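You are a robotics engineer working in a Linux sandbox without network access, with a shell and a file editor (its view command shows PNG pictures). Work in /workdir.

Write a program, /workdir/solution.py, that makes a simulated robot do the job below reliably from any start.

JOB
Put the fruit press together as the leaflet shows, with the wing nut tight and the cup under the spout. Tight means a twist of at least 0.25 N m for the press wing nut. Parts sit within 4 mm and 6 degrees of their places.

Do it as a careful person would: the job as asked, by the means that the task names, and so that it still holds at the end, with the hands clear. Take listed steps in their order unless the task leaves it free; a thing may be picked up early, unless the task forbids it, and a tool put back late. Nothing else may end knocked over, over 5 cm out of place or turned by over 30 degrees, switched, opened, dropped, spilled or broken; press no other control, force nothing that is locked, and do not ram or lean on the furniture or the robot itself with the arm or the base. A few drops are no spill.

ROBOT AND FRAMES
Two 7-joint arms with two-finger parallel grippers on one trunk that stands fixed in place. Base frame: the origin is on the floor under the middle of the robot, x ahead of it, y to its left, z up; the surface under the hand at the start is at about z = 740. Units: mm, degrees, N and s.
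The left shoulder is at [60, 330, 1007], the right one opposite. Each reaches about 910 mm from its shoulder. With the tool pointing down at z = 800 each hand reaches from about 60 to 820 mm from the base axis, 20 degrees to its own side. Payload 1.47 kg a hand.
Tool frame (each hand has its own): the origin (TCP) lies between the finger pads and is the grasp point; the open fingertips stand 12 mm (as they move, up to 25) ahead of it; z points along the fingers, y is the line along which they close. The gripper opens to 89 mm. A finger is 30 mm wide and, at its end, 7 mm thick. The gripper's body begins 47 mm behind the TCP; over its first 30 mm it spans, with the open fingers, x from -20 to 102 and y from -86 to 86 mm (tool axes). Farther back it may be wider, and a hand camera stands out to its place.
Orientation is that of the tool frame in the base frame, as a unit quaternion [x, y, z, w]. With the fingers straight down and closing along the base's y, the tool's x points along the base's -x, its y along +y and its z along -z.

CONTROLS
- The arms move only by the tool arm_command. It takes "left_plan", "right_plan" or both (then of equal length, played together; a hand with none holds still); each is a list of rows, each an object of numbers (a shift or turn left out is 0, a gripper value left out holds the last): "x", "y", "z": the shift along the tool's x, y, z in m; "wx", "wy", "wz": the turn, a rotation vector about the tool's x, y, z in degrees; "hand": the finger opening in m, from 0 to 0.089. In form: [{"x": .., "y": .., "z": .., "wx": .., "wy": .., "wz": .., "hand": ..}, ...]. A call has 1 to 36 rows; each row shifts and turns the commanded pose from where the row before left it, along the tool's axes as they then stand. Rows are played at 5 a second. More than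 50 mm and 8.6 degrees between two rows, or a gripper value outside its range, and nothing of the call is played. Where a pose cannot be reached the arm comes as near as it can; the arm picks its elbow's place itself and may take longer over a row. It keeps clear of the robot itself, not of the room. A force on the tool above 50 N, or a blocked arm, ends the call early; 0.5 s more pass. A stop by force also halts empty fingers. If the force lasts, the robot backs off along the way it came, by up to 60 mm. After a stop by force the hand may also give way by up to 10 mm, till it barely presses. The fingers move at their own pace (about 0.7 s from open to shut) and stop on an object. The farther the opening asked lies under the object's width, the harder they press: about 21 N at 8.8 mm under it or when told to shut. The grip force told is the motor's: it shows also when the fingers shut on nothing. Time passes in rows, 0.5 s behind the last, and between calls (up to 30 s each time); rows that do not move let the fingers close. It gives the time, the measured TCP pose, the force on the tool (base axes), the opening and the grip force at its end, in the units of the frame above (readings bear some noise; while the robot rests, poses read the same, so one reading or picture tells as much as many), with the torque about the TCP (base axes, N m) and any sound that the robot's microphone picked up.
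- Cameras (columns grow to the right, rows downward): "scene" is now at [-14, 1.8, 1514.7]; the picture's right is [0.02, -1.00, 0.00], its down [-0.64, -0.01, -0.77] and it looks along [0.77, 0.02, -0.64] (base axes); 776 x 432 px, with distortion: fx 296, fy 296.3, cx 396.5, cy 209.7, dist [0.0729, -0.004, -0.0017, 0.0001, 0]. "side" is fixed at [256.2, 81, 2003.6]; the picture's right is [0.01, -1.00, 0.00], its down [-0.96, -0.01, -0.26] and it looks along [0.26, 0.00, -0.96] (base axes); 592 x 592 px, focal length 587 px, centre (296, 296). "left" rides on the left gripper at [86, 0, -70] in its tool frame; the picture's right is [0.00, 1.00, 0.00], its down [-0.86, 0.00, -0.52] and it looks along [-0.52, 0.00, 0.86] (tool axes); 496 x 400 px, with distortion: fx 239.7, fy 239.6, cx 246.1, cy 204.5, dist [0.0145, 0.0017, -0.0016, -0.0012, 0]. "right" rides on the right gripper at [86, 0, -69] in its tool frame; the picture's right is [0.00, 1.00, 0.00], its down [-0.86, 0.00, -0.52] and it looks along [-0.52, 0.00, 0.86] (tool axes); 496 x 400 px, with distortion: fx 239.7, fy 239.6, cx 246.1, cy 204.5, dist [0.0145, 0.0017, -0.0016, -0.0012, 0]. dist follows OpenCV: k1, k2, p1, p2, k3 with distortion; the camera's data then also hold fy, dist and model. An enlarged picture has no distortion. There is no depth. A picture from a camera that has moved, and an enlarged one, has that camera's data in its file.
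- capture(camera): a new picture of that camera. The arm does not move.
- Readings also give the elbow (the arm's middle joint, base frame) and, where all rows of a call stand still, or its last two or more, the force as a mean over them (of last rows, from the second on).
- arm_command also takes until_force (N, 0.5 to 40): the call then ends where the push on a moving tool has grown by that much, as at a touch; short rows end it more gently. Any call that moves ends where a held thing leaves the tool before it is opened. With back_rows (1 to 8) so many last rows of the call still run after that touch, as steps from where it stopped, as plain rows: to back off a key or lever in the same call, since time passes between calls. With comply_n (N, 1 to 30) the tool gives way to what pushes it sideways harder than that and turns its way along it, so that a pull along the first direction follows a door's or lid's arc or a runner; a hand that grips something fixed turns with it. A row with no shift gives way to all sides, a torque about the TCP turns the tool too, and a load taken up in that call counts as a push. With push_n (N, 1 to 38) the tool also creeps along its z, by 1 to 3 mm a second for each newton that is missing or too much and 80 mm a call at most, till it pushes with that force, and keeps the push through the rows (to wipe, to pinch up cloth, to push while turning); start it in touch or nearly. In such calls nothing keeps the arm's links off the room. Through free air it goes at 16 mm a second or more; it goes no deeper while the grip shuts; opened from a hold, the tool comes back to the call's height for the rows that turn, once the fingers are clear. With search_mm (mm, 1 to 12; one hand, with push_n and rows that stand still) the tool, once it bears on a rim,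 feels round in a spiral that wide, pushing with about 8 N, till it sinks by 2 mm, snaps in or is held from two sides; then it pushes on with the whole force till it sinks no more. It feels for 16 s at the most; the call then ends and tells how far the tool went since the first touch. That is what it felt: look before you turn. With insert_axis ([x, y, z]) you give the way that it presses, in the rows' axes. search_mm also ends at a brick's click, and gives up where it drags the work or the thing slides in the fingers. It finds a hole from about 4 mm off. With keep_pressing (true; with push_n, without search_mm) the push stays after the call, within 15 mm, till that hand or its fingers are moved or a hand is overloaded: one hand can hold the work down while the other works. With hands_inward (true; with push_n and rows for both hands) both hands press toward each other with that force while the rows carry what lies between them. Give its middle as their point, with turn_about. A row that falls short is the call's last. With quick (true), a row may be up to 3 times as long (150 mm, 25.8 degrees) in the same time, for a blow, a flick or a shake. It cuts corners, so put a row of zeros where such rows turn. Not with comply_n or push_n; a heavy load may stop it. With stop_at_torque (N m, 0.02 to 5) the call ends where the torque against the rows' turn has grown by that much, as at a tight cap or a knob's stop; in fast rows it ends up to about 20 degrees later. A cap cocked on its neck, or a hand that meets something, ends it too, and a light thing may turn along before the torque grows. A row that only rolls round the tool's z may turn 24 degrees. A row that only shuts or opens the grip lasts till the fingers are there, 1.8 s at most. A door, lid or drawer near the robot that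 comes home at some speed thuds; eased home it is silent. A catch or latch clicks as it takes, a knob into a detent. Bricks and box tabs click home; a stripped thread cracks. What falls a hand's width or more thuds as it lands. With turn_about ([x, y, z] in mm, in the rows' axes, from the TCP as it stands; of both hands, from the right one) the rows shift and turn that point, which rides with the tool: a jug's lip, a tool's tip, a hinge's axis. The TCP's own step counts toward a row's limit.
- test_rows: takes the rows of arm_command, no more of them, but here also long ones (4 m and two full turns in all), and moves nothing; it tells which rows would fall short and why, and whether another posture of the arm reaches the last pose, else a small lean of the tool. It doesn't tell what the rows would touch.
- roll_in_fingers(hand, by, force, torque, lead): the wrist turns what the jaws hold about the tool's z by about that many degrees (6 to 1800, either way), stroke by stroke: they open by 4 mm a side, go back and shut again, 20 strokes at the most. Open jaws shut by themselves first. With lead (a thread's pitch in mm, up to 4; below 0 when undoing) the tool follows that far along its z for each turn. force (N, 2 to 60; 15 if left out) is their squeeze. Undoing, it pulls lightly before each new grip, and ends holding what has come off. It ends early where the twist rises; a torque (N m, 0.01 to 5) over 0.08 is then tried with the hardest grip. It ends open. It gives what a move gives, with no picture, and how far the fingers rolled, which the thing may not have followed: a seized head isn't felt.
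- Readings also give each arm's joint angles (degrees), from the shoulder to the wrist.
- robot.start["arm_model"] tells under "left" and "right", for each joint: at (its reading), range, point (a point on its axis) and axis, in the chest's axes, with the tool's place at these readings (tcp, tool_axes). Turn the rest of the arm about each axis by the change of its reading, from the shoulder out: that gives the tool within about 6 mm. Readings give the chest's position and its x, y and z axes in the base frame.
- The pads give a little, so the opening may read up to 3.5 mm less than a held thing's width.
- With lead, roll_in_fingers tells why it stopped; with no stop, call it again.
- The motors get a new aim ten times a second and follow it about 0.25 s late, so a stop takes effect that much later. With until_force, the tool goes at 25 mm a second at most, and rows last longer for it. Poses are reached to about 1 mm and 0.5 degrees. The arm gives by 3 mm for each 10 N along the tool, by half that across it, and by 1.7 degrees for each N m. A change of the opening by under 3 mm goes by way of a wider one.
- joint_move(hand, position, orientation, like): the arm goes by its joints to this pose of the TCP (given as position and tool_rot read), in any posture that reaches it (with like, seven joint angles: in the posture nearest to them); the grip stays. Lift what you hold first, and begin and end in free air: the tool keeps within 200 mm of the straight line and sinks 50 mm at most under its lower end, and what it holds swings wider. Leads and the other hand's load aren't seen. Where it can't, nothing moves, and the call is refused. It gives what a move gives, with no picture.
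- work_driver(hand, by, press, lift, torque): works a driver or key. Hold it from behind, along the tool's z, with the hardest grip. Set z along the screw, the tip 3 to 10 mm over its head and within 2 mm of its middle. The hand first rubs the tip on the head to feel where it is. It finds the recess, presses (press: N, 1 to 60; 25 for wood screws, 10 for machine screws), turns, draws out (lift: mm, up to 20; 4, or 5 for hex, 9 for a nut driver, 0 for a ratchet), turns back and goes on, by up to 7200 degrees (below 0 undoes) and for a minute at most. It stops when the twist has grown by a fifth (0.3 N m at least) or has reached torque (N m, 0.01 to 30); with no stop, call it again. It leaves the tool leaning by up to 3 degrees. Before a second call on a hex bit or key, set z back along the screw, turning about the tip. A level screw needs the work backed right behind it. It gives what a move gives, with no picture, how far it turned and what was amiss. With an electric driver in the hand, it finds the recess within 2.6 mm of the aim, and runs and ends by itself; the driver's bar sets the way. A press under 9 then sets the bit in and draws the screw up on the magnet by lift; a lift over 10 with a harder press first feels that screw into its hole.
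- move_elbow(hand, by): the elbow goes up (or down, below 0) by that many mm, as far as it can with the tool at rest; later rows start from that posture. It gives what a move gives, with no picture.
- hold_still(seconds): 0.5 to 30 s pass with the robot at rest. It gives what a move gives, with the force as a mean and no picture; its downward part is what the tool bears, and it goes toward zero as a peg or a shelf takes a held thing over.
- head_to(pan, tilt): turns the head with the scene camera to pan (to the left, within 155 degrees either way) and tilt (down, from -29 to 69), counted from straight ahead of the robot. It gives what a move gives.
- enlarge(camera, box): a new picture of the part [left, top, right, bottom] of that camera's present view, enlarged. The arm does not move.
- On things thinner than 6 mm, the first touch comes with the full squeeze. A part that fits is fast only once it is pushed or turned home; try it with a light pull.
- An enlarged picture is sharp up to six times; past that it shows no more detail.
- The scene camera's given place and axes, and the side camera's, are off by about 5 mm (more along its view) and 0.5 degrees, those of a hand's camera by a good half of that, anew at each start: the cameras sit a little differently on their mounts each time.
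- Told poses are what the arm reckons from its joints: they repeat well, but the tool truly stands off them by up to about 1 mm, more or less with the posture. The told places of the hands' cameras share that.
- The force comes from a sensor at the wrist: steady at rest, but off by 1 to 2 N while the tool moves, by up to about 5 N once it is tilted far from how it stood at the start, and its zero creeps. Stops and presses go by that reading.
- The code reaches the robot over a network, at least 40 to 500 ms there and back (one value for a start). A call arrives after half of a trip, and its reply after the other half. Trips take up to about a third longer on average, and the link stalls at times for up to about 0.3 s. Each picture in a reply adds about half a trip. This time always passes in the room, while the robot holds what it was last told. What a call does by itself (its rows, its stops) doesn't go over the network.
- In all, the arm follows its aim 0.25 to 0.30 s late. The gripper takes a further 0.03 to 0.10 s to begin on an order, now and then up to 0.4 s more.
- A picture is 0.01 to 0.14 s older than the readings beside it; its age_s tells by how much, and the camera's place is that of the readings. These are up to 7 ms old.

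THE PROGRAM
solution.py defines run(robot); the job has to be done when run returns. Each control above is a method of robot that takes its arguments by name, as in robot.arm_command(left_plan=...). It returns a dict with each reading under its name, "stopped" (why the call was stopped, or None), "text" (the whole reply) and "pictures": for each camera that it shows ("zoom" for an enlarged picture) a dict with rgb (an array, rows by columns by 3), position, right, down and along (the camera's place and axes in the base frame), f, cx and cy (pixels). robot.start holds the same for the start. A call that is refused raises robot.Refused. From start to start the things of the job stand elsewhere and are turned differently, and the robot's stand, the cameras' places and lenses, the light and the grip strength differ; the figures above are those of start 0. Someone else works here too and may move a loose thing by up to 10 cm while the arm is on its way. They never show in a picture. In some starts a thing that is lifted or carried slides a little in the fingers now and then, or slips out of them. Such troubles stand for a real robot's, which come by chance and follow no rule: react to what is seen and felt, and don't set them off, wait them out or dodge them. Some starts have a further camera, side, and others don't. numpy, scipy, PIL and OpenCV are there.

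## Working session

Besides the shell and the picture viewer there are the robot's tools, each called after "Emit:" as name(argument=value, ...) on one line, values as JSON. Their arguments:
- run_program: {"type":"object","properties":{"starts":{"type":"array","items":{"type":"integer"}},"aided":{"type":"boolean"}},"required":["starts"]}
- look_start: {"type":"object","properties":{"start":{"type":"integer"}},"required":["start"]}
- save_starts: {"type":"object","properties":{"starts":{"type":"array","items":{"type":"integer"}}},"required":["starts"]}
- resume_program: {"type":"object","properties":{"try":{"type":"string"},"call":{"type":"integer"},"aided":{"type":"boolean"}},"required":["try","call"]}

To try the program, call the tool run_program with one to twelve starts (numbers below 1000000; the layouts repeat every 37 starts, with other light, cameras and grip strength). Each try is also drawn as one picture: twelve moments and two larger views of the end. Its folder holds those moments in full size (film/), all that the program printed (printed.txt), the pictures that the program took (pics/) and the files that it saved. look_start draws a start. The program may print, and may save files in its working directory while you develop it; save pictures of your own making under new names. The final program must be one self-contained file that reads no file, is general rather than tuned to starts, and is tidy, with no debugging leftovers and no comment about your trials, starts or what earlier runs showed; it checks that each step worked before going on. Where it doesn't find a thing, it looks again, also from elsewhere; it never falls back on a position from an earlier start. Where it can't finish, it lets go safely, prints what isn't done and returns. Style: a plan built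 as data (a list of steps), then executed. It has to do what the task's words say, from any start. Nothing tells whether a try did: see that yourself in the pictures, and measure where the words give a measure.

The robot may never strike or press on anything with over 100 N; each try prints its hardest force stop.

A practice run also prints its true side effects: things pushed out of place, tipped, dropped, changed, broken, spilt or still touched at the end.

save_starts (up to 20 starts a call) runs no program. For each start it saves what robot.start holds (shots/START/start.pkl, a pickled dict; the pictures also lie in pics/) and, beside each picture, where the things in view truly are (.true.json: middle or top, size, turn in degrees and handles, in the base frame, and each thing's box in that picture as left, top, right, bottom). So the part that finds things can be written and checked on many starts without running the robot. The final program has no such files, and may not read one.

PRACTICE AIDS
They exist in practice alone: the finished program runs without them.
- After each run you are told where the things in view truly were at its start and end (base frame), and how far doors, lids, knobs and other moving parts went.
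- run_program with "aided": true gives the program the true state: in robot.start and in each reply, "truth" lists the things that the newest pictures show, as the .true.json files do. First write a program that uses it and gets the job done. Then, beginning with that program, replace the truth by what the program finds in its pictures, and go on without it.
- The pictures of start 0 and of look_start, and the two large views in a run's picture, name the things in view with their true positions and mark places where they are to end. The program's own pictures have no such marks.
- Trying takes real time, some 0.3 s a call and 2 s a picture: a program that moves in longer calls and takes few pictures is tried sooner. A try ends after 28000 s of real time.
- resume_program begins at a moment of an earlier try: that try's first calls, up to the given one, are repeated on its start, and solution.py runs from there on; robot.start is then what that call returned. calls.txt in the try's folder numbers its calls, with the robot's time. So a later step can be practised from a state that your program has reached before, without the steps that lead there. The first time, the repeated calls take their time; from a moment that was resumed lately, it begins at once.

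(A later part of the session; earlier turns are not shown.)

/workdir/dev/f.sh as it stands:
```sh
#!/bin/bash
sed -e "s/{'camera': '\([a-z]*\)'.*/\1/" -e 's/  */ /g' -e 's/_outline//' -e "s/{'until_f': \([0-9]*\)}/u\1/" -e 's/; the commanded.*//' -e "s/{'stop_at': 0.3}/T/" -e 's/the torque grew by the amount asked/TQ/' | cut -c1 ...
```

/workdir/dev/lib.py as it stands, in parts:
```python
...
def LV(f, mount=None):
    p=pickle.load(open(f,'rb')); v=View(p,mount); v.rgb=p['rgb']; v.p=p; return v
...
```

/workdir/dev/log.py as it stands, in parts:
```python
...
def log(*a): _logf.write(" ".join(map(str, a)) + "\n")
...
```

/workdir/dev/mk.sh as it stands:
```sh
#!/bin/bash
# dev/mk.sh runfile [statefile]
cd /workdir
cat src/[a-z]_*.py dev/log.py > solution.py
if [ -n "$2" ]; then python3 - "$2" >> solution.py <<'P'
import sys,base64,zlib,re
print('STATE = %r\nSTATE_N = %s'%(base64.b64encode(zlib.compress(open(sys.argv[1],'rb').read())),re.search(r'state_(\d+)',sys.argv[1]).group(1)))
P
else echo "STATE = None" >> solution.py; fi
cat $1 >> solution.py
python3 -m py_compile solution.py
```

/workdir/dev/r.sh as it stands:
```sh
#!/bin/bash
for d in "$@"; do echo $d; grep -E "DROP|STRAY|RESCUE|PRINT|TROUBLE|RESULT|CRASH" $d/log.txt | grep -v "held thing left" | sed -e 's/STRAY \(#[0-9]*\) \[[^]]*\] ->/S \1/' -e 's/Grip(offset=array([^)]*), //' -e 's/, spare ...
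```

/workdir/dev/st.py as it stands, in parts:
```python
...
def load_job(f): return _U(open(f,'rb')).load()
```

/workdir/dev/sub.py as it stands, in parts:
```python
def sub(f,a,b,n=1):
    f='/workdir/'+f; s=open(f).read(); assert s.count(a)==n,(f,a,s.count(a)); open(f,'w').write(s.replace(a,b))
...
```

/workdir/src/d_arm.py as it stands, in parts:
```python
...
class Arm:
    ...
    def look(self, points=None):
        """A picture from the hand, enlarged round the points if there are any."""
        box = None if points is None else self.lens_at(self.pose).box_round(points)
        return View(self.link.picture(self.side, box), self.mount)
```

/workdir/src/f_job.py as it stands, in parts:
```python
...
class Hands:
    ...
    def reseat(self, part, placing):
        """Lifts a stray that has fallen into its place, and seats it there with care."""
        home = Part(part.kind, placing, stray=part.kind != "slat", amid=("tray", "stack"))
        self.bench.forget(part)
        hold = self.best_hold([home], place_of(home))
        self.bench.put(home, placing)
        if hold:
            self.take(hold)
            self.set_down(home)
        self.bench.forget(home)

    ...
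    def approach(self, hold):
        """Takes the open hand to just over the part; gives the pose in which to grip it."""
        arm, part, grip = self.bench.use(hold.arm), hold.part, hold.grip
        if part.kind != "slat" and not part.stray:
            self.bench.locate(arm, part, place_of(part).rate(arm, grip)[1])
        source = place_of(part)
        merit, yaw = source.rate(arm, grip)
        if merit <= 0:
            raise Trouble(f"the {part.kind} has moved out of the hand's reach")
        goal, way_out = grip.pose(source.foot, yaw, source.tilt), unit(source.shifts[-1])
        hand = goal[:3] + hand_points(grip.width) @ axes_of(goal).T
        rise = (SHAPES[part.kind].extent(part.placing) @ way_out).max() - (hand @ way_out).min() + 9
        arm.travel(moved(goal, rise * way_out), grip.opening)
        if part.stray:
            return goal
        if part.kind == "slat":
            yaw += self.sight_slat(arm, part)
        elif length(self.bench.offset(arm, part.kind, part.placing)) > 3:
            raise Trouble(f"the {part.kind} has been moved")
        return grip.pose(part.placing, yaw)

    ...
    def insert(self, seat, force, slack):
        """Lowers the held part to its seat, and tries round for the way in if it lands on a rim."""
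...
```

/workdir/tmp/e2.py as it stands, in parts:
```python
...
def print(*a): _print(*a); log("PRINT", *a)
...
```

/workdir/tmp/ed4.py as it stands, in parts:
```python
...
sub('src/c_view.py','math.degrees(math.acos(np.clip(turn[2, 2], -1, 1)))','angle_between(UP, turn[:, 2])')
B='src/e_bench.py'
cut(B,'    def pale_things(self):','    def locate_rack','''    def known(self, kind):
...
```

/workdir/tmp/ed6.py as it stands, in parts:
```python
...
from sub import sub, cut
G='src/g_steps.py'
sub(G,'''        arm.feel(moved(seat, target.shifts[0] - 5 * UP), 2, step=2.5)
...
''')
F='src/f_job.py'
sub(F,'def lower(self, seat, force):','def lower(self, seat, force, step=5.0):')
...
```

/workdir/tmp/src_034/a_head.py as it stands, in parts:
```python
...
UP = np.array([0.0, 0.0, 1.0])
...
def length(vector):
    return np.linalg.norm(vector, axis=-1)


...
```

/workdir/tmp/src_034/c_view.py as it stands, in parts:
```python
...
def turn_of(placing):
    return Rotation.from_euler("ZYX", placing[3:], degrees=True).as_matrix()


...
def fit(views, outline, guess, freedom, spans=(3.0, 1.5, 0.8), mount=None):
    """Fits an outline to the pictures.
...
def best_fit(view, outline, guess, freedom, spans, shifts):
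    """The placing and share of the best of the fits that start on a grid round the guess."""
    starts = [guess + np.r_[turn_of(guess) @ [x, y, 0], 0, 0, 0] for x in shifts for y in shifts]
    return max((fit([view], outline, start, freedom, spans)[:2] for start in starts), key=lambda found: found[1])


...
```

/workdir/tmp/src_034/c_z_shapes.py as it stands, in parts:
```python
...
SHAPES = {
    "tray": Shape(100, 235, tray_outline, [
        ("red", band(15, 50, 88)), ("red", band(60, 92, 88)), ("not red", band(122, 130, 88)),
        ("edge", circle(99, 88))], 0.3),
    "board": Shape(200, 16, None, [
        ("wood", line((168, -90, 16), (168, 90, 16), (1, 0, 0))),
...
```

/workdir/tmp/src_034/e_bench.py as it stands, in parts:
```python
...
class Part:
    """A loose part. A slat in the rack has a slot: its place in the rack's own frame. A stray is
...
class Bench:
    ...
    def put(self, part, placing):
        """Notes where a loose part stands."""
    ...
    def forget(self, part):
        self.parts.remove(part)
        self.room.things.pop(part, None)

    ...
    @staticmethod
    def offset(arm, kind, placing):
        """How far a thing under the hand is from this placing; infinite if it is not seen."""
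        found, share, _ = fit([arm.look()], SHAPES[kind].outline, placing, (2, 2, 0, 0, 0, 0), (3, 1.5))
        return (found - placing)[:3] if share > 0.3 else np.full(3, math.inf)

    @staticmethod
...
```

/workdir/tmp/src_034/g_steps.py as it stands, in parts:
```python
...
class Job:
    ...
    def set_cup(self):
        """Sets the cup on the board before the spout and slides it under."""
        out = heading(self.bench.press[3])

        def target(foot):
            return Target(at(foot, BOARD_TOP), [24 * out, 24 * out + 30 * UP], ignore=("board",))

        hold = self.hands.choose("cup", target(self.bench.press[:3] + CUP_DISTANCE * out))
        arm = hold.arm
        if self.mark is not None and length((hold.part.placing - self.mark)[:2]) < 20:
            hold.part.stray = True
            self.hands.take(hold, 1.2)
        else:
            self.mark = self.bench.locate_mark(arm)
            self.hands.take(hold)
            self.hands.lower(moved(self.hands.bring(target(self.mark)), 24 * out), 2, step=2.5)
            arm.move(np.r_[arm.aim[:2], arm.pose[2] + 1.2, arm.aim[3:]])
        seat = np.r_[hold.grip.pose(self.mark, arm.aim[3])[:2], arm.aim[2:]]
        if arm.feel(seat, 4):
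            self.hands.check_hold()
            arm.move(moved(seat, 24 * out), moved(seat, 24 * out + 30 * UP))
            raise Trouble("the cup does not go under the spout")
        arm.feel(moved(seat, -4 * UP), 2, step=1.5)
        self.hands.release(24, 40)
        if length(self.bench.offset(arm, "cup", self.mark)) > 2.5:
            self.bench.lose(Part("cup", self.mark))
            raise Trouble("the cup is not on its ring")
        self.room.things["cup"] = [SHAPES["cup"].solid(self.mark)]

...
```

Emit:
run_program(starts=[77,86], aided=true)

```text
start 77: the program ran to its end; ended at 1231 s after 465 calls; force stops 0; side effects: none; picture: runs/035_start77/film.png
truly, at the start (base frame, mm): fruit press base middle [449.0, 78.0, 857.0], turned -91.0 degrees; press slat middle [466.0, 453.0, 803.0], turned -89.0 degrees; press slat middle [467.0, 393.0, 803.0], turned -89.0 degrees; press slat middle [468.0, 333.0, 803.0], turned -89.0 degrees; press slat middle [470.0, 273.0, 803.0], turned -89.0 degrees; press slat middle [532.0, 455.0, 803.0], turned -89.0 degrees; press slat middle [533.0, 395.0, 803.0], turned -89.0 degrees; press slat middle [534.0, 335.0, 803.0], turned -89.0 degrees; press slat middle [536.0, 275.0, 803.0], turned -89.0 degrees; press slat middle [598.0, 456.0, 803.0], turned -89.0 degrees; press slat middle [599.0, 396.0, 803.0], turned -89.0 degrees; press slat middle [600.0, 336.0, 803.0], turned -89.0 degrees; press slat middle [602.0, 276.0, 803.0], turned -89.0 degrees; pressing plate middle [348.0, -361.0, 760.0], turned -86.0 degrees; spacer block middle [479.0, -144.0, 755.0], turned 70.0 degrees; spacer block middle [379.0, -131.0, 755.0], turned -54.0 degrees
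truly, at the end (base frame, mm): fruit press base middle [449.0, 78.0, 857.0], turned -91.0 degrees; press slat middle [519.0, 115.0, 873.0], turned 90.0 degrees; press slat middle [484.0, 55.0, 873.0], turned -151.0 degrees; press slat middle [448.0, 46.0, 873.0], turned -1.0 degrees; press slat middle [509.0, 80.0, 873.0], turned 59.0 degrees; press slat middle [413.0, 55.0, 873.0], turned -31.0 degrees; press slat middle [484.0, 176.0, 873.0], turned 149.0 degrees; press slat middle [510.0, 150.0, 873.0], turned -60.0 degrees; press slat middle [450.0, 185.0, 873.0], turned 0.0 degrees; press slat middle [388.0, 81.0, 873.0], turned 120.0 degrees; press slat middle [389.0, 151.0, 873.0], turned -120.0 degrees; press slat middle [414.0, 177.0, 873.0], turned 29.0 degrees; press slat middle [379.0, 116.0, 873.0], turned -90.0 degrees; pressing plate middle [449.0, 116.0, 836.0], turned -116.0 degrees; spacer block middle [450.0, 115.0, 901.0], turned 179.0 degrees; spacer block middle [450.0, 116.0, 871.0], turned 115.0 degrees
stand slat 8 in its pocket: the left hand did not arrive: stopped in row 32 (left hand): the held thing left the tool; the commanded pose is now the measured one
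stand slat 12 in its pocket: the slat is not where it was
fit the hoop over the slats: the hoop does not sit on the slats
slide the cup under the spout: the cup is not on its ring

start 86: the program ran to its end; ended at 1041 s after 429 calls; force stops 0; side effects: none; picture: runs/035_start86/film.png
truly, at the start (base frame, mm): fruit press base middle [460.0, 272.0, 857.0], turned -90.0 degrees; press slat middle [399.0, 661.0, 803.0], turned -81.0 degrees; press slat middle [408.0, 602.0, 803.0], turned -81.0 degrees; press slat middle [418.0, 543.0, 803.0], turned -81.0 degrees; press slat middle [428.0, 484.0, 803.0], turned -81.0 degrees; press slat middle [464.0, 672.0, 803.0], turned -81.0 degrees; press slat middle [474.0, 613.0, 803.0], turned -81.0 degrees; press slat middle [483.0, 554.0, 803.0], turned -81.0 degrees; press slat middle [493.0, 495.0, 803.0], turned -81.0 degrees; press slat middle [529.0, 683.0, 803.0], turned -81.0 degrees; press slat middle [539.0, 624.0, 803.0], turned -81.0 degrees; press slat middle [549.0, 565.0, 803.0], turned -81.0 degrees; press slat middle [558.0, 505.0, 803.0], turned -81.0 degrees; pressing plate middle [410.0, -10.0, 760.0], turned -6.0 degrees; spacer block middle [616.0, 135.0, 755.0], turned 73.0 degrees; spacer block middle [292.0, 87.0, 755.0], turned -163.0 degrees
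truly, at the end (base frame, mm): fruit press base middle [460.0, 272.0, 857.0], turned -90.0 degrees; press slat middle [520.0, 345.0, 874.0], turned 120.0 degrees; press slat middle [521.0, 275.0, 873.0], turned -120.0 degrees; press slat middle [495.0, 250.0, 873.0], turned -150.0 degrees; press slat middle [460.0, 240.0, 873.0], turned -179.0 degrees; press slat middle [399.0, 345.0, 873.0], turned -120.0 degrees; press slat middle [461.0, 380.0, 873.0], turned 179.0 degrees; press slat middle [495.0, 369.0, 874.0], turned 150.0 degrees; press slat middle [529.0, 310.0, 874.0], turned 90.0 degrees; press slat middle [425.0, 248.0, 874.0], turned 150.0 degrees; press slat middle [400.0, 275.0, 873.0], turned 121.0 degrees; press slat middle [389.0, 310.0, 874.0], turned 90.0 degrees; press slat middle [425.0, 371.0, 873.0], turned 30.0 degrees; pressing plate middle [461.0, 310.0, 836.0], turned 144.0 degrees; spacer block middle [461.0, 309.0, 931.0], turned 93.0 degrees; spacer block middle [461.0, 310.0, 901.0], turned 37.0 degrees
stand slat 8 in its pocket: toppled
slide the cup under the spout: the cup is not on its ring
```

```bash
cd /workdir; cut -c1-90 tmp/dry_j20.txt; for d in runs/035_start77 runs/035_start86; do dev/r.sh $d; done; grep -A16 "DROP cup" runs/035_start77/log.txt | dev/f.sh 150
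```

```text
0 [610. 154.] ok sim778 calls336 pics52 cpu30 [6. 5.] plR+40 spR+40 spL+40 spR-25 L L L L 
1 [ 452. -106.] ok sim729 calls317 pics52 cpu39 [1. 5.] plR+40 spR+40 spR+40 spL+0 L L L L
2 [405. 291.] ok sim750 calls316 pics52 cpu41 [8. 5.] plR+40 spR+40 spR+40 spL+0 L L L L L
3 [456. 120.] ok sim758 calls322 pics52 cpu43 [24.  5.] plR+40 spR+40 spR+40 spL+0 L L L L
4 [ 385. -333.] ok sim740 calls325 pics52 cpu53 [-10.   8.] plR+40 spR+40 spR+40 spR-12 R 
5 [496. 181.] ok sim771 calls328 pics52 cpu48 [11.  6.] plR+40 spR+40 spR+40 spR-12 L L L 
6 [410. 239.] ok sim745 calls307 pics52 cpu47 [9. 5.] plR+40 spR+40 spR+40 spL+0 L L L L L
7 [ 670. -143.] ok sim799 calls354 pics54 cpu34 [4. 0.] plR+40 spR+40 spR+40 spR+0 R R-12 
8 [404. 202.] ok sim741 calls316 pics52 cpu48 [22.  5.] plR+40 spR+40 spR+40 spR+0 L L L L
9 [673. -21.] ok sim820 calls353 pics52 cpu33 [-32.   7.] plR+40 spR+40 spR+40 spR-12 R-25
10 [539. 215.] ok sim791 calls340 pics54 cpu39 [13.  5.] plR+40 spR+40 spL+40 spL+20 L L L
11 [409. 138.] ok sim753 calls320 pics52 cpu46 [29. -1.] plR+40 spR+40 spR+40 spR+0 L L L 
12 [465. 338.] ok sim726 calls307 pics52 cpu51 [12.  5.] plL+40 spL+40 spL+40 spL+0 L L L 
13 [440. 313.] ok sim725 calls323 pics52 cpu45 [16.  8.] plR+40 spR+40 spL+40 spL-38 L L L
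14 [409.  83.] ok sim810 calls338 pics52 cpu46 [-32.   8.] plR+40 spR+40 spL+40 spR+0 L L 
15 [497.  30.] ok sim776 calls325 pics52 cpu52 [-30.   5.] plR+40 spR+40 spR+40 spR+0 L L 
16 [497. 195.] ok sim757 calls322 pics52 cpu44 [13.  6.] plR+40 spR+40 spL+40 spL+0 L L L 
17 [521. 357.] ok sim725 calls306 pics52 cpu47 [8. 8.] plL+40 spL+40 spL+40 spL+0 L L L L 
18 [668.  43.] ok sim799 calls342 pics52 cpu37 [4. 7.] plR+40 spR+40 spR+40 spR+20 R-25 R-
19 [521. 171.] ok sim753 calls321 pics52 cpu43 [12.  5.] plR+40 spR+40 spL+40 spL+0 L L L 
runs/035_start77
 S #187 [620 148 745 -16 -1 89.7] 0.94 tilt 90 | [-0 -0 0.5] 90
 RESCUE left lean=52, width=29, low=78, skew=90 worth -4
PRINT stand slat 12 in its pocket: the slat is not where it was
 S #260 [602 153 745 0 -1 89.3] 0.92 tilt 89 | [-0 0 0.8] 90
 RESCUE left lean=40, width=29, low=39, skew=90 worth -1
DROP hoop [-4 5 0.]
 S #305 [450 113 930 0 0 0.2] 0.92 tilt 0 | truth spacer block [-0 -1 37 ] 0
PRINT fit the hoop over the slats: the hoop does not sit on the slats
 S #313 [450 113 930 0 0 0.1] 0.96 tilt 0 | truth spacer block [ 0 -1 37 ] 0
 S #330 [450 115 919 -0 0 0.2] 0.92 tilt 0 | truth spacer block [ 0 0 25.5] 0
DROP cup [ 2 -6 0.]
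PRINT slide the cup under the spout: the cup is not on its ring
 S #451 [449 -30 756 1 1 5.3] 0.80 tilt 5 | [ 1 -78 -91 ] 0
 RESCUE right lean=20, width=54, low=27, skew=0 worth 1
runs/035_start86
DROP slat [564 380 770.]
PRINT stand slat 8 in its pocket: toppled
 S #185 [458 432 745 94 0 90.4] 0.90 tilt 90 | [0 0 0.2] 90
 RESCUE drag left [569 440 774 -20 0 0.] [50 -5.]
 S #201 [501 430 745 93 0 90.3] 0.95 tilt 90 | [ 0 -0 0.2] 90
 RESCUE left lean=-90, width=29, low=72, skew=90 worth 3
 S #215 [460 68 744 -0 -0 89.7] 0.94 tilt 90 | [0 0 0.1] 90
 RESCUE left lean=40, width=29, low=61, skew=90 worth 2
DROP hoop [-4 -3 0.]
 S #299 [458 308 919 -0 0 -0.2] 0.89 tilt 0 | truth spacer block [-2 -1 -4.6] 0
DROP cup [ 2 -13 0.]
PRINT slide the cup under the spout: the cup is not on its ring
 S #404 [458 166 745 -2 2 2.2] 0.45 tilt 3 | [ -0 -74 -101.6] 0
 S #416 [462 152 756 27 -0 0.2] 0.97 tilt 0 | [ 2 -87 -90.5] 0
 RESCUE left lean=20, width=54, low=27, skew=0 worth 3
DROP cup [ 2. -6. 0.]
 #438 t1172 l n1 p[447.5, -31.3, 810.9] e[-70.2 19.7 -0. ] F[0.1, 0.3, 0.5] M[-0.08, -0.01, 0.05] w78.4 
 #439 t1174 l n2 p[448.0, -31.4, 851.5] e[-70.1 19.6 0.1] F[0.5, 0.0, 0.4] M[-0.02, 0.05, 0.06] w78.4 
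 #440 capture left
 fit cup [446.8 -30. 756. 0. 0. 0. ] moved [-0.1 -0.7 0. 0. ] share 0.19
PRINT slide the cup under the spout: the cup is not on its ring
 #441 t1179 l n17 p[448.5, 115.2, 1039.6] e[-29.1 0. 0. ] F[0.0, 0.1, 0.2] M[-0.01, -0.01, 0.0] w78.4 
 #442 enlarge left
 fit tray [448.2 115.7 740. 269.8 0. 0. ] moved [-0.6 0.3 0. 0.1] share 0.21
 #443 t1182 l n4 p[448.8, 115.6, 1130.4] e[-29.1 0. 0. ] F[0.2, 0.0, 0.0] M[0.02, 0.02, 0.01] w78.4 
 #444 joint_move {'hand': 'left', 'position': [187.0, 602.0, 1200.0]}
 #445 joint_move {'hand': 'right', 'position': [447.0, -29.0, 1130.0]}
 #446 t1190 r n4 p[446.5, -30.1, 1019.7] e[-77.3 0.1 0.1] F[-1.3, 1.0, 0.6] M[-0.14, -0.17, 0.01] w88.8 
 #447 enlarge right
 #448 t1195 r n16 p[446.3, -29.8, 1019.9] e[37.7 -0. 0.1] F[-1.4, 1.1, 0.5] M[-0.16, -0.2, 0.02] w88.8 
 #449 enlarge right
 #450 t1199 r n16 p[446.6, -29.3, 1020.1] e[152.7 -0.1 0. ] F[-1.0, 1.0, 0.8] M[-0.14, -0.15, 0.01] w88.8 
```

View /workdir/runs/035_start77/film.png

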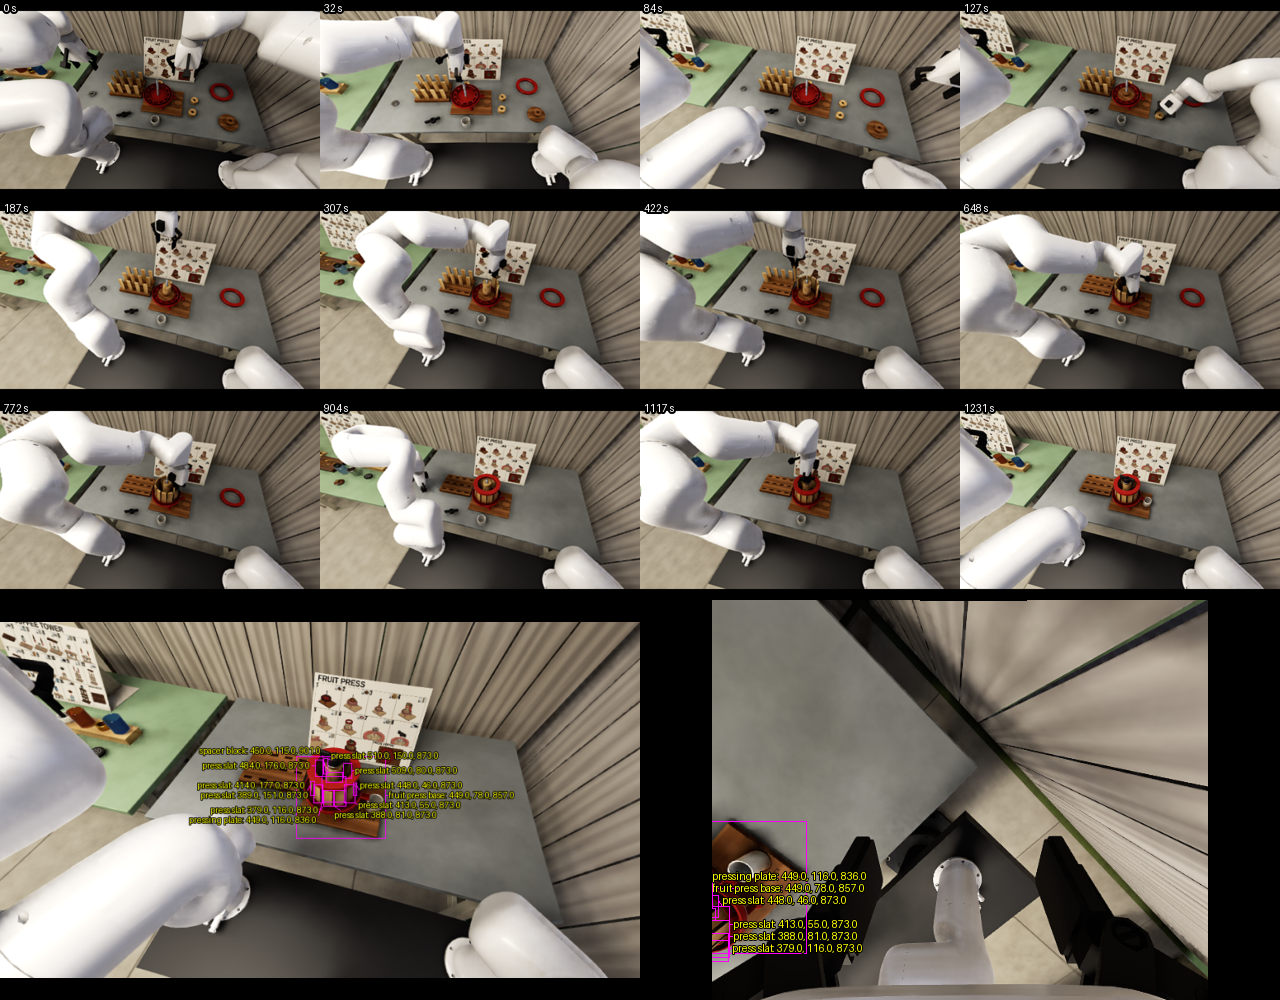

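```bash
cd /workdir && grep -A30 "STRAY #451" runs/035_start77/log.txt | dev/f.sh 150; echo; grep -A24 "STRAY #416" runs/035_start86/log.txt | dev/f.sh 150; cat dev/pk.py
```

```text
 STRAY #451 [446.9, -29.3, 756.0, 0.0, 0.0, 0.0] -> [449.3 -30.5 756.1 1.6 1. 5.3] share 0.80 tilt 5 | truth press slat [ 1.8 -78.8 -91. ] 0
 RESCUE right Grip(offset=array([-3.71, 0. , 53.27]), lean=20, width=54, low=27, skew=0.0, spare=24.0, plunge=0.0, risk=0.0) worth 1
STATE 451
 #452 t1210 r n36 p[447.9, -27.0, 880.1] e[-70. 20.2 0.1] F[-1.8, 0.6, 0.9] M[-0.11, -0.25, -0.08] w77.5 
 #453 t1211 r n2 p[447.9, -27.4, 843.2] e[-70. 20. 0.1] F[-1.2, 1.0, 0.7] M[-0.17, -0.15, -0.02] w77.5 
 #454 t1214 r n7 u4 p[447.4, -26.6, 808.7] e[-70. 20.1 -0. ] F[-1.0, 1.2, 0.8] M[-0.19, -0.12, -0.01] w77.5 
 #455 t1216 r n1 p[447.5, -26.5, 809.0] e[-70. 20. 0.1] F[-1.2, 1.2, 0.7] M[-0.18, -0.17, -0.03] w53.6 
 #456 t1217 r n2 p[447.7, -26.6, 809.7] e[-70. 20. 0.1] F[-1.3, 1.2, 0.0] M[-0.19, -0.16, -0.02] w53.6 
 #457 t1218 r n1 u4 p[444.7, -25.1, 809.4] e[-70. 20. 0.1] F[-1.3, 1.0, -0.2] M[-0.15, -0.16, -0.03] w53.6 
 #458 t1220 r n3 u2 p[445.4, -24.9, 809.1] e[-70. 20. 0.2] F[-1.2, 1.0, 0.6] M[-0.13, -0.2, -0.03] w53.6 row 3: TOUCH 
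 #459 t1221 r n1 p[445.4, -24.9, 809.1] e[-70. 20. 0.2] F[-1.3, 1.1, 0.6] M[-0.16, -0.17, -0.03] w78.0 
 #460 t1222 r n2 p[445.3, -25.1, 849.1] e[-70.2 20. -0.1] F[-1.3, 0.9, 0.8] M[-0.14, -0.18, -0.04] w78.0 
 #461 capture right
 fit cup [448.3 -30. 756. 0. 0. 0. ] moved [ 1.4 -0.6 0. 0. ] share 0.30
real 89
STATE 461
== take the hands away
 #462 t1226 r n9 p[444.7, -24.8, 1129.7] e[-70.2 0. 0. ] F[-1.2, 1.0, 0.6] M[-0.14, -0.18, 0.02] w78.0 
 #463 joint_move {'hand': 'right', 'position': [272.0, -542.0, 1200.0]}
real 4
STATE 463
 #464 capture scene
 #465 enlarge scene

 STRAY #416 [462.9, 152.2, 757.3, 24.1, -0.7, -0.2] -> [462.8 152.2 756.5 27.6 -0.1 0.2] share 0.97 tilt 0 | truth press slat [ 2.8 -87.9 -90.5] 0
 RESCUE left Grip(offset=array([-3.71, 0. , 53.27]), lean=20, width=54, low=27, skew=0.0, spare=24.0, plunge=0.0, risk=0.0) worth 3
STATE 416
 #417 t1027 l n30 p[461.2, 156.3, 843.4] e[-70.2 20. 0. ] F[0.3, 0.4, 0.3] M[-0.07, 0.06, 0.05] w78.0 
 #418 t1029 l n7 u4 p[461.6, 156.2, 808.9] e[-70.2 20. 0. ] F[0.5, 0.5, -0.1] M[-0.08, 0.07, 0.05] w78.0 
 #419 t1030 l n1 p[461.7, 156.2, 809.2] e[-70.2 20. 0. ] F[0.6, 0.3, 0.0] M[-0.06, 0.08, 0.05] w53.6 
 #420 t1031 l n2 p[461.5, 156.1, 809.9] e[-70.2 20. 0. ] F[0.3, 0.3, -0.9] M[-0.03, 0.06, 0.05] w53.6 
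 #421 t1033 l n3 u4 p[458.3, 169.3, 810.4] e[-70.2 20. 0. ] F[0.3, 0.7, -0.9] M[-0.09, 0.05, 0.06] w53.6 
 #422 t1034 l n3 u2 p[458.7, 169.2, 809.2] e[-70.2 20. 0. ] F[0.4, 0.3, 0.1] M[-0.06, 0.07, 0.05] w53.6 row 3: TOUCH 
 #423 t1035 l n1 p[458.7, 169.2, 809.2] e[-70.2 20. 0. ] F[0.3, 0.4, 0.1] M[-0.08, 0.06, 0.06] w78.0 
 #424 t1036 l n2 p[458.3, 169.3, 849.3] e[-70.2 19.9 -0.1] F[0.0, 0.7, -0.4] M[-0.09, 0.02, 0.04] w78.0 
 #425 capture left
 fit cup [460. 165.7 756. 0. 0. 0. ] moved [0.1 0.5 0. 0. ] share 0.89
real 105
STATE 425
== take the hands away
 #426 t1038 l n9 p[458.5, 169.1, 1130.8] e[-70.3 0.2 0.1] F[0.0, 0.3, -0.2] M[-0.08, 0.01, 0.03] w78.0 
 #427 joint_move {'hand': 'left', 'position': [187.0, 602.0, 1200.0]}
real 3
STATE 427
 #428 capture scene
 #429 enlarge scene
# python3 dev/pk.py run cols scale n n n -> tmp/s.png
import sys,pickle,cv2,numpy as np
d=sys.argv[1]; cols=int(sys.argv[2]); sc=float(sys.argv[3]); ims=[]
for n in sys.argv[4:]:
    im=pickle.load(open('%s/p%03d.pkl'%(d,int(n)),'rb'))['rgb'][...,::-1]; im=(255*(im/255.)**0.75).astype('u1')
    im=cv2.resize(im,(int(496*sc),int(400*sc))); cv2.putText(im,n,(4,16),0,0.55,(0,255,0),2); ims.append(im)
while len(ims)%cols: ims.append(0*ims[0])
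cv2.imwrite('/workdir/tmp/s.png',np.vstack([np.hstack(ims[k:k+cols]) for k in range(0,len(ims),cols)]))
```

```bash
cd /workdir && python3 dev/pk.py runs/035_start77 3 0.85 440 447 449 451 461 465; grep -n "def fit" -A42 src/c_view.py | sed -n 1,75p; grep -n "cup\|mark" src/c_z_shapes.py
```

```text
155:def fit(views, outline, guess, freedom, spans=(3.0, 1.5, 0.8), mount=None):
156-    """Fits an outline to the pictures.
157-
158-    freedom tells how far the placing may be off, along its own heading and in its angles. With
159-    mount, the views' camera mount is fitted too. Gives the placing, the share of the edges that
160-    were found in place, and the mount.
161-    """
162-    scale = np.r_[freedom, np.zeros(6) if mount is None else (2.5, 2.5, 3.5, 0.35, 0.35, 0.35)]
163-    free = scale > 0
164-    flat = turn_of(guess * [1, 1, 1, 1, 0, 0])
165-
166-    def unpack(values):
167-        change = np.zeros(12)
168-        change[free] = values * scale[free]
169-        for view in views if mount is not None else ():
170-            view.remount(mount + change[6:])
171-        return guess + np.r_[flat @ change[:3], change[3:6]], change[6:]
172-
173-    def misses(values, matches):
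174-        placing, gaps = unpack(values)[0], []
175-        for view, edges, rays in matches:
176-            edges = placed(edges, placing)
177-            gaps.append(dot(edges[:, :3] - view.eye, unit(np.cross(rays @ view.axes.T, edges[:, 3:6]))))
178-        return np.concatenate(gaps)
179-
180-    def errors(values, matches, span):
181-        gaps = misses(values, matches) / (0.3 * span)
182-        return np.r_[np.sign(gaps) * np.sqrt(np.log1p(gaps ** 2)), values]
183-
184-    values = np.zeros(free.sum())
185-    for span in spans:
186-        placing, matches, expected = unpack(values)[0], [], 0
187-        for view in views:
188-            edges = seen_from(outline, placing, view)
189-            expected += len(edges)
190-            if len(edges):
191-                rays, contrast = trace(view, placed(edges, placing), span)
192-                matches.append((view, edges[contrast > 0.04], rays[contrast > 0.04]))
193-        if sum(len(edges) for _, edges, _ in matches) < 12:
194-            return guess, 0.0, mount
195-        values = least_squares(errors, values, args=(matches, span), max_nfev=25).x
196-    share = (np.abs(misses(values, matches)) < 0.5).sum() / expected
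197-    placing, change = unpack(values)
7:    """A thing's size and looks: an outline to measure it by, marks (layer, points) to find it by."""
11:    marks: list
55:def cup_outline(eye):
59:def mark_outline(eye):
60:    """The black ring on the board that marks the cup's place."""
131:    "cup": Shape(27, 52, cup_outline, [
134:    "mark": Shape(31, 0, mark_outline, [
```

View /workdir/tmp/s.png

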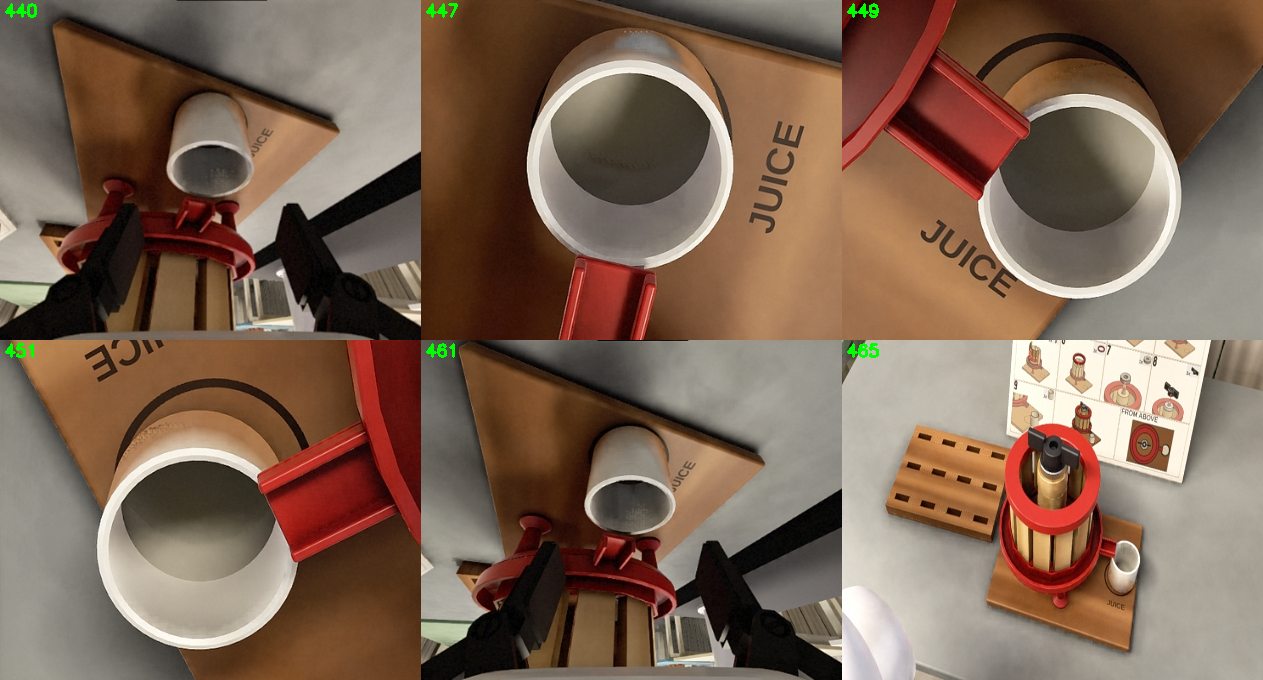

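```bash
cd /workdir && python3 - <<'E'
import glob,re,collections
d=collections.defaultdict(list)
for f in sorted(glob.glob('runs/02[2-9]_*/log.txt')+glob.glob('runs/03*/log.txt')):
    L=open(f).read().split('\n')
    for a,b,c in zip(L,L[1:],L[2:]):
        m=re.match(r'\s+fit (\w+)_outline \[(.*?)\] moved \[(.*?)\] share (.*)',b)
        if 'capture' in a and m and m.group(1) not in('rack',):
            z=float(m.group(2).split()[2]); mv=[float(x) for x in m.group(3).split()][:2]
            d[m.group(1)+('_end' if m.group(1)=='cup' and z>750 else '')].append((float(m.group(4)),round((mv[0]**2+mv[1]**2)**.5,1)))
for k,v in d.items(): print(k,len(v),sorted(v)[:14])
E
sed -n 30,66p src/c_z_shapes.py; grep -n "def best_fit" -A12 src/c_view.py
```

```text
plate 40 [(0.06, 1.4), (0.12, 0.4), (0.15, 1.9), (0.18, 1.0), (0.2, 0.6), (0.47, 0.2), (0.5, 0.5), (0.53, 0.6), (0.55, 0.2), (0.55, 0.4), (0.56, 0.7), (0.62, 0.9), (0.63, 0.9), (0.66, 0.7)]
spacer 109 [(0.0, 0.0), (0.0, 0.0), (0.16, 1.4), (0.33, 1.1), (0.39, 0.9), (0.39, 1.7), (0.4, 0.6), (0.4, 0.7), (0.4, 0.8), (0.41, 0.1), (0.43, 1.7), (0.45, 0.8), (0.45, 1.6), (0.45, 1.7)]
hoop 19 [(0.36, 0.9), (0.5, 0.4), (0.51, 1.4), (0.53, 1.0), (0.55, 0.5), (0.56, 0.6), (0.56, 0.6), (0.56, 0.6), (0.58, 0.2), (0.6, 1.3), (0.61, 2.1), (0.62, 0.5), (0.62, 0.6), (0.62, 0.7)]
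washer 14 [(0.48, 0.7), (0.49, 0.5), (0.52, 0.9), (0.54, 0.9), (0.6, 0.6), (0.64, 0.4), (0.79, 0.4), (0.82, 0.8), (0.83, 0.3), (0.89, 1.0), (0.89, 1.0), (0.93, 0.3), (0.94, 0.4), (0.99, 0.2)]
nut 15 [(0.44, 0.6), (0.46, 1.4), (0.49, 0.1), (0.56, 0.6), (0.58, 0.5), (0.6, 0.2), (0.68, 0.3), (0.71, 0.4), (0.74, 0.4), (0.76, 0.4), (0.79, 0.4), (0.86, 0.0), (0.89, 0.7), (0.92, 0.1)]
cup 14 [(0.42, 1.0), (0.61, 0.2), (0.78, 0.9), (0.84, 0.3), (0.85, 0.1), (0.85, 0.2), (0.85, 0.4), (0.87, 0.7), (0.88, 0.4), (0.9, 0.3), (0.9, 0.7), (0.92, 0.3), (0.95, 0.4), (1.0, 0.6)]
cup_end 14 [(0.19, 0.7), (0.21, 0.2), (0.3, 1.5), (0.42, 0.2), (0.58, 0.5), (0.67, 0.8), (0.75, 1.2), (0.76, 0.5), (0.79, 2.4), (0.81, 0.9), (0.84, 0.1), (0.85, 0.6), (0.87, 0.6), (0.89, 0.5)]

def drum(radius, low, high, eye, shade=ANY):
    """The edges of an upright cylinder; the shade is that of its silhouette."""
    top = circle(radius, high, shade)
    return np.vstack([averted(top, eye), facing(circle(radius, low, shade), eye),
                      facing(circle(radius - 0.4, high, DARKER), eye)])


def plate_outline(eye):
    return np.vstack([drum(57, 0, 15, eye, GREYER), circle(25.2, 40), circle(7.4, 40, LIGHTER, 1.5)])


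def spacer_outline(eye):
    return np.vstack([drum(26, 0, 30, eye, GREYER), circle(7.2, 28, LIGHTER, 1.5)])


def hoop_outline(eye):
    inner_top, inner_foot = circle(58, 14.5, REDDER), circle(58, 0, REDDER)
    return np.vstack([drum(83, 0, 14.5, eye, GREYER), facing(inner_top, eye), averted(inner_foot, eye)])


def washer_outline(eye):
    return np.vstack([circle(22.9, 11.3), circle(9, 12.3, spacing=1.5)])


def cup_outline(eye):
    return np.vstack([circle(27.2, 52, DARKER), circle(23.5, 52, LIGHTER)])


def mark_outline(eye):
    """The black ring on the board that marks the cup's place."""
    return np.vstack([circle(28.8, 0, DARKER), circle(30.6, 0, LIGHTER)])


def nut_outline(eye):
    hub, foot = circle(16.4, 24.3, LIGHTER, 2), circle(16.4, 0, LIGHTER, 2)
    edges = [averted(hub[np.abs(hub[:, 1]) > 9], eye), facing(foot[np.abs(foot[:, 1]) > 9], eye),
201:def best_fit(view, outline, guess, freedom, spans, shifts):
202-    """The placing and share of the best of the fits that start on a grid round the guess."""
203-    starts = [guess + np.r_[turn_of(guess) @ [x, y, 0], 0, 0, 0] for x in shifts for y in shifts]
204-    return max((fit([view], outline, start, freedom, spans)[:2] for start in starts), key=lambda found: found[1])
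205-
206-
207-def ramp(value, zero, one):
208-    return np.clip((value - zero) / (one - zero), 0, 1)
209-
210-
211-def layers_of(colours, surround, blur=0.7, faint=0.003):
212-    """From 0 to 1, how far each pixel has a colour or stands out from its surround; and its edges,
213-    as a vector at twice the angle of their normal."""
```

```bash
cd /workdir && python3 - <<'E'
import sys; sys.path.insert(0,'dev')
from sub import *
sub('src/e_bench.py','''    def offset(arm, kind, placing):
        """How far a thing under the hand is from this placing; infinite if it is not seen."""
        found, share, _ = fit([arm.look()], SHAPES[kind].outline, placing, (2, 2, 0, 0, 0, 0), (3, 1.5))
        return (found - placing)[:3] if share > 0.3 else np.full(3, math.inf)
''','''    def offset(arm, kind, placing, shifts=(0,), least_share=0.3):
        """How far a thing under the hand is from this placing; infinite if it is not seen."""
        found, share = best_fit(arm.look(), SHAPES[kind].outline, placing, (2, 2, 0, 0, 0, 0), (3, 1.5), shifts)
        return length(found - placing) if share > least_share else math.inf
''')
sub('src/f_job.py','elif length(self.bench.offset(arm, part.kind, part.placing)) > 3:','elif self.bench.offset(arm, part.kind, part.placing) > 3:')
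sub('src/g_steps.py','if length(self.bench.offset(arm, "cup", self.mark)) > 2.5:','if self.bench.offset(arm, "cup", self.mark, (-6, 0, 6), 0.4) > 2.5:')
sub('src/g_steps.py','''            self.bench.forget(part)
            self.bench.put(Part(part.kind), foot)
''','''            top = part.placing[:3] + SHAPES[part.kind].height * turn_of(part.placing) @ UP
            self.bench.forget(part)
            self.bench.put(Part(part.kind), np.r_[top[:2], foot[2:]])
''')
E
cat > tmp/q4.py <<'E'
exec(open('/workdir/dev/st.py').read())
import glob,re,os
for f in sorted(glob.glob('runs/02[2-9]_*/log.txt')+glob.glob('runs/03*/log.txt')):
    L=open(f).read().split('\n'); d=os.path.dirname(f)
    for a,b in zip(L,L[1:]):
        m=re.match(r'\s+fit cup_outline \[(.*?)\] moved \[(.*?)\] share (.*)',b)
        if 'capture' in a and m and float(m.group(1).split()[2])>750:
            n=int(a.split()[0][1:]); side='left' if 'left' in a else 'right'
            job=load_job(max(glob.glob(d+'/state_*'),key=lambda s:int(s.split('_')[-1][:-4]))); arm=[x for x in job.bench.arms if x.side==side][0]
            g=np.array(m.group(1).split(),float); g[:2]-=np.array(m.group(2).split(),float)[:2]
            v=LV(d+'/p%03d.pkl'%n,arm.mount); r=best_fit(v,cup_outline,g,(2,2,0,0,0,0),(3,1.5),(-6,0,6)); print(d,n,m.group(3),(r[0]-g)[:2],round(r[1],2))
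p=np.array([449.3,-30.5,756.1,1.6,1.,5.3]); print(p[:3]+52*turn_of(p)@UP)
E
python3 tmp/q4.py
```

```text
runs/022_start41 377 0.42 [-0.05 -0.03] 0.56
runs/022_start44 376 0.79 [ 2.24 -0.49] 0.81
runs/022_start44 382 0.75 [0.77 0.86] 0.8
runs/022_start47 368 0.58 [ 0.64 -0.16] 0.69
runs/022_start55 399 0.81 [-0.96 -0.16] 0.84
runs/023_start40 342 0.76 [0.54 0.08] 0.77
runs/023_start43 340 0.85 [0.49 0.43] 0.85
runs/023_start45 358 0.67 [ 0.12 -0.79] 0.67
runs/023_start50 332 0.84 [ 0.05 -0.13] 0.84
runs/031_start85 718 0.87 [-0.62 -0.1 ] 0.87
runs/035_start77 440 0.19 [ 1.97 -6.12] 0.9
runs/035_start77 461 0.30 [ 2.4  -3.51] 0.8
runs/035_start86 396 0.21 [-0.05  6.39] 0.24
runs/035_start86 425 0.89 [0.09 0.52] 0.89
[450.34 -35.28 807.87]
```

```bash
cd /workdir && grep -A22 "STRAY #187" runs/035_start77/log.txt | dev/f.sh 170; echo ...; grep -B8 -A3 "PRINT stand slat 12" runs/035_start77/log.txt | dev/f.sh 150;  grep -A12 "STRAY #260" runs/035_start77/log.txt | dev/f.sh 170
```

```text
 STRAY #187 [621.2, 149.1, 743.3, -16.4, -9.5, 88.0] -> [620.9 148.5 745.2 -16.7 -1. 89.7] share 0.94 tilt 90 | truth press slat [-0.6 -0.6 0.5] 90
 RESCUE left Grip(offset=array([ 30.54, 0. , 106.77]), lean=52, width=29, low=np.float64(78.7836558845849), skew=90, spare=11, plunge=4.5, risk=0) worth -4
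STATE 187
 #188 t509 l n36 p[618.8, 140.9, 790.1] e[-106.7 -38.3 0. ] F[-0.7, 0.5, 0.4] M[-0.04, -0.1, 0.04] w40.0 
 #189 t510 l n1 p[617.9, 141.2, 789.7] e[-106.5 -38.2 0. ] F[-0.8, 0.1, 0.0] M[-0.01, -0.09, 0.03] w40.0 
 #190 t512 l n4 u4 p[619.1, 140.8, 770.7] e[-106.5 -38.2 0. ] F[-1.3, 0.3, 0.5] M[0.01, -0.18, 0.09] w40.0 
 #191 t513 l n1 p[618.9, 140.7, 770.7] e[-106.5 -38.2 0. ] F[-1.0, 0.3, 0.2] M[-0.02, -0.13, 0.07] w29.1 
 #192 t514 l n2 p[618.7, 140.7, 802.1] e[-106.5 -38.2 -0.1] F[-0.7, 0.6, -0.1] M[-0.04, -0.09, 0.03] w29.1 
 #193 t520 l n20 p[603.3, 133.5, 872.8] e[-90. 51.8 0. ] F[0.2, 0.7, -0.1] M[-0.15, 0.01, 0.09] w28.8 [[39, 52, -5, 64, -37, 97, -48]]
 #194 t522 l n7 u3 p[603.5, 133.5, 846.6] e[-90.1 51.7 0.1] F[0.5, 0.5, 1.4] M[-0.12, 0.01, 0.13] w28.8 row 7: TOUCH [[39, 54, -4, 65, -37, 95, -47]]
 #195 t524 l n1 p[603.4, 133.5, 846.5] e[-90. 51.8 0. ] F[0.4, 0.5, 0.1] M[-0.13, 0.03, 0.12] w38.0 [[39, 54, -4, 65, -37, 95, -47]]
 #196 t525 l n3 p[603.3, 134.1, 894.9] e[-90. 51.8 0. ] F[0.3, 0.8, 0.2] M[-0.15, 0.03, 0.11] w38.0 ['heard: thud', [39, 50, -5, 64, -37, 99, -50]]
 #197 t531 l n15 p[600.0, 334.6, 895.8] e[-88.9 0.2 0. ] F[-0.4, 0.4, -0.2] M[-0.08, -0.07, 0.0] w34.0 
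 #198 enlarge left
 fit slat [599.8 336.2 746. 91.3 -0.3 -0. ] moved [-0.4 1.5 0. 0.2] share 0.99
 #199 t534 l n6 u4 p[599.5, 335.7, 870.2] e[-88.9 0.2 0. ] F[-0.6, 0.2, 0.1] M[-0.04, -0.1, 0.0] w34.0 
 #200 t536 l n1 p[599.2, 335.7, 870.6] e[-88.9 0.2 0. ] F[-0.1, 0.5, 0.0] M[-0.07, -0.04, 0.0] w10.0 
 #201 t537 l n2 p[599.1, 335.6, 896.8] e[-88.9 0.2 0. ] F[-0.1, 0.4, -0.2] M[-0.07, -0.02, 0.0] w10.0 
 #202 t543 l n23 p[413.4, 175.8, 1071.4] e[29.5 0.3 0.1] F[-0.2, 0.6, -0.2] M[-0.1, -0.04, 0.0] w10.0 
 #203 t548 l n20 u4 p[413.9, 176.0, 971.6] e[29.7 0.4 0.1] F[-0.4, 0.5, -0.3] M[-0.08, -0.07, -0.01] w10.0 
 #204 t551 l n8 u6 p[413.5, 175.2, 948.3] e[29.4 -0.2 -0.1] F[0.6, 0.9, 0.4] M[-0.04, -0.12, -0.01] w10.0 row 7: TOUCH 
 #205 t552 l n3 u6 p[413.9, 175.1, 948.1] e[29.4 -0.2 -0.1] F[0.0, 0.7, 0.4] M[-0.01, -0.14, -0.01] w10.0 row 3: TOUCH 
 #206 t553 l n1 p[413.7, 175.1, 947.8] e[29.5 0.3 0.1] F[-0.1, 0.5, 0.1] M[-0.07, -0.04, 0.0] w19.2 
...
 #244 enlarge left
 fit slat [600. 156.6 740. 0.1 0.2 0. ] moved [-2.8 -2.7 0. 0.1] share 0.51
 #245 t663 l n8 p[533.7, 362.7, 1030.1] e[ 4. -0.1 -0.1] F[0.1, 0.6, 0.1] M[-0.1, 0.01, -0.01] w34.0 
 #246 capture left
 fit rack [533.6 364.3 740. 91.3 0. 0. ] moved [-0.4 1.2 0. 0.2] share 0.66
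 fit rack [533.4 364.3 740. 91.3 0. 0. ] moved [ 0.8 -3.7 0. 1.3] share 0.66
 fit rack [532.7 402.1 740. 91.4 0. 0. ] moved [ 3.2 -13. 0. 1.4] share 0.25
 fit rack [505.6 363.7 740. 91.3 0. 0. ] moved [16.9 -4.3 0. 1.3] share 0.46
PRINT stand slat 12 in its pocket: the slat is not where it was
 #247 t670 l n8 p[448.2, 114.6, 1039.9] e[-29. -0.1 0.3] F[-0.2, 0.6, 0.0] M[-0.07, -0.03, 0.0] w34.0 
 #248 enlarge left
 fit tray [448.8 115.3 740. 269.8 0. 0. ] moved [ 0.1 -0.1 0. 0.1] share 0.43
 STRAY #260 [602.6, 153.8, 752.4, -0.4, -9.3, 94.1] -> [602.5 153.7 745.1 0.2 -1.8 89.3] share 0.92 tilt 89 | truth press slat [-0.3 0.2 0.8] 90
 #261 t717 l n12 p[533.0, 363.9, 1029.7] e[3.9 0.2 0.2] F[-0.8, 0.3, -0.3] M[-0.06, -0.12, 0.0] w88.8 
 #262 capture left
 fit rack [533.7 364.4 740. 91.3 0. 0. ] moved [0.3 0.1 0. 0. ] share 0.64
 fit rack [535. 364.4 740. 91.3 0. 0. ] moved [ 3.1 -1.6 0. 1.3] share 0.63
 fit rack [532.6 408.1 740. 91.4 0. 0. ] moved [ 3.8 -8.1 0. 1.4] share 0.27
 fit rack [505.6 363.7 740. 91.3 0. 0. ] moved [17.6 -2.3 0. 1.3] share 0.48
 RESCUE left Grip(offset=array([29.32, 0. , 68.85]), lean=40, width=29, low=np.float64(39.430796490030744), skew=90, spare=11, plunge=4.5, risk=0) worth -1
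STATE 262
 #263 t729 l n26 p[603.5, 85.5, 789.4] e[ 90.5 -49.6 -0.3] F[0.5, 0.9, 0.0] M[-0.13, 0.05, 0.13] w40.4 [[44, 67, -12, 50, -27, 96, 132]]
 #264 t731 l n4 u4 p[603.8, 85.4, 770.8] e[ 90.6 -49.6 -0.4] F[0.7, 0.9, 0.5] M[-0.19, 0.06, 0.14] w40.4 [[44, 69, -12, 49, -27, 94, 133]]
 #265 t732 l n1 p[603.6, 85.6, 770.8] e[ 90.4 -49.6 -0.1] F[0.5, 0.9, 0.8] M[-0.17, 0.06, 0.13] w28.8 [[44, 69, -12, 49, -27, 94, 133]]
 #266 t734 l n2 p[603.0, 85.4, 801.3] e[ 90.4 -49.2 -0.1] F[1.0, 1.0, -0.2] M[-0.14, 0.08, 0.17] w28.8 [[44, 66, -12, 51, -27, 96, 132]]
```

```bash
cd /workdir && dev/mk.sh dev/e.py
```

```text
(no output)
```

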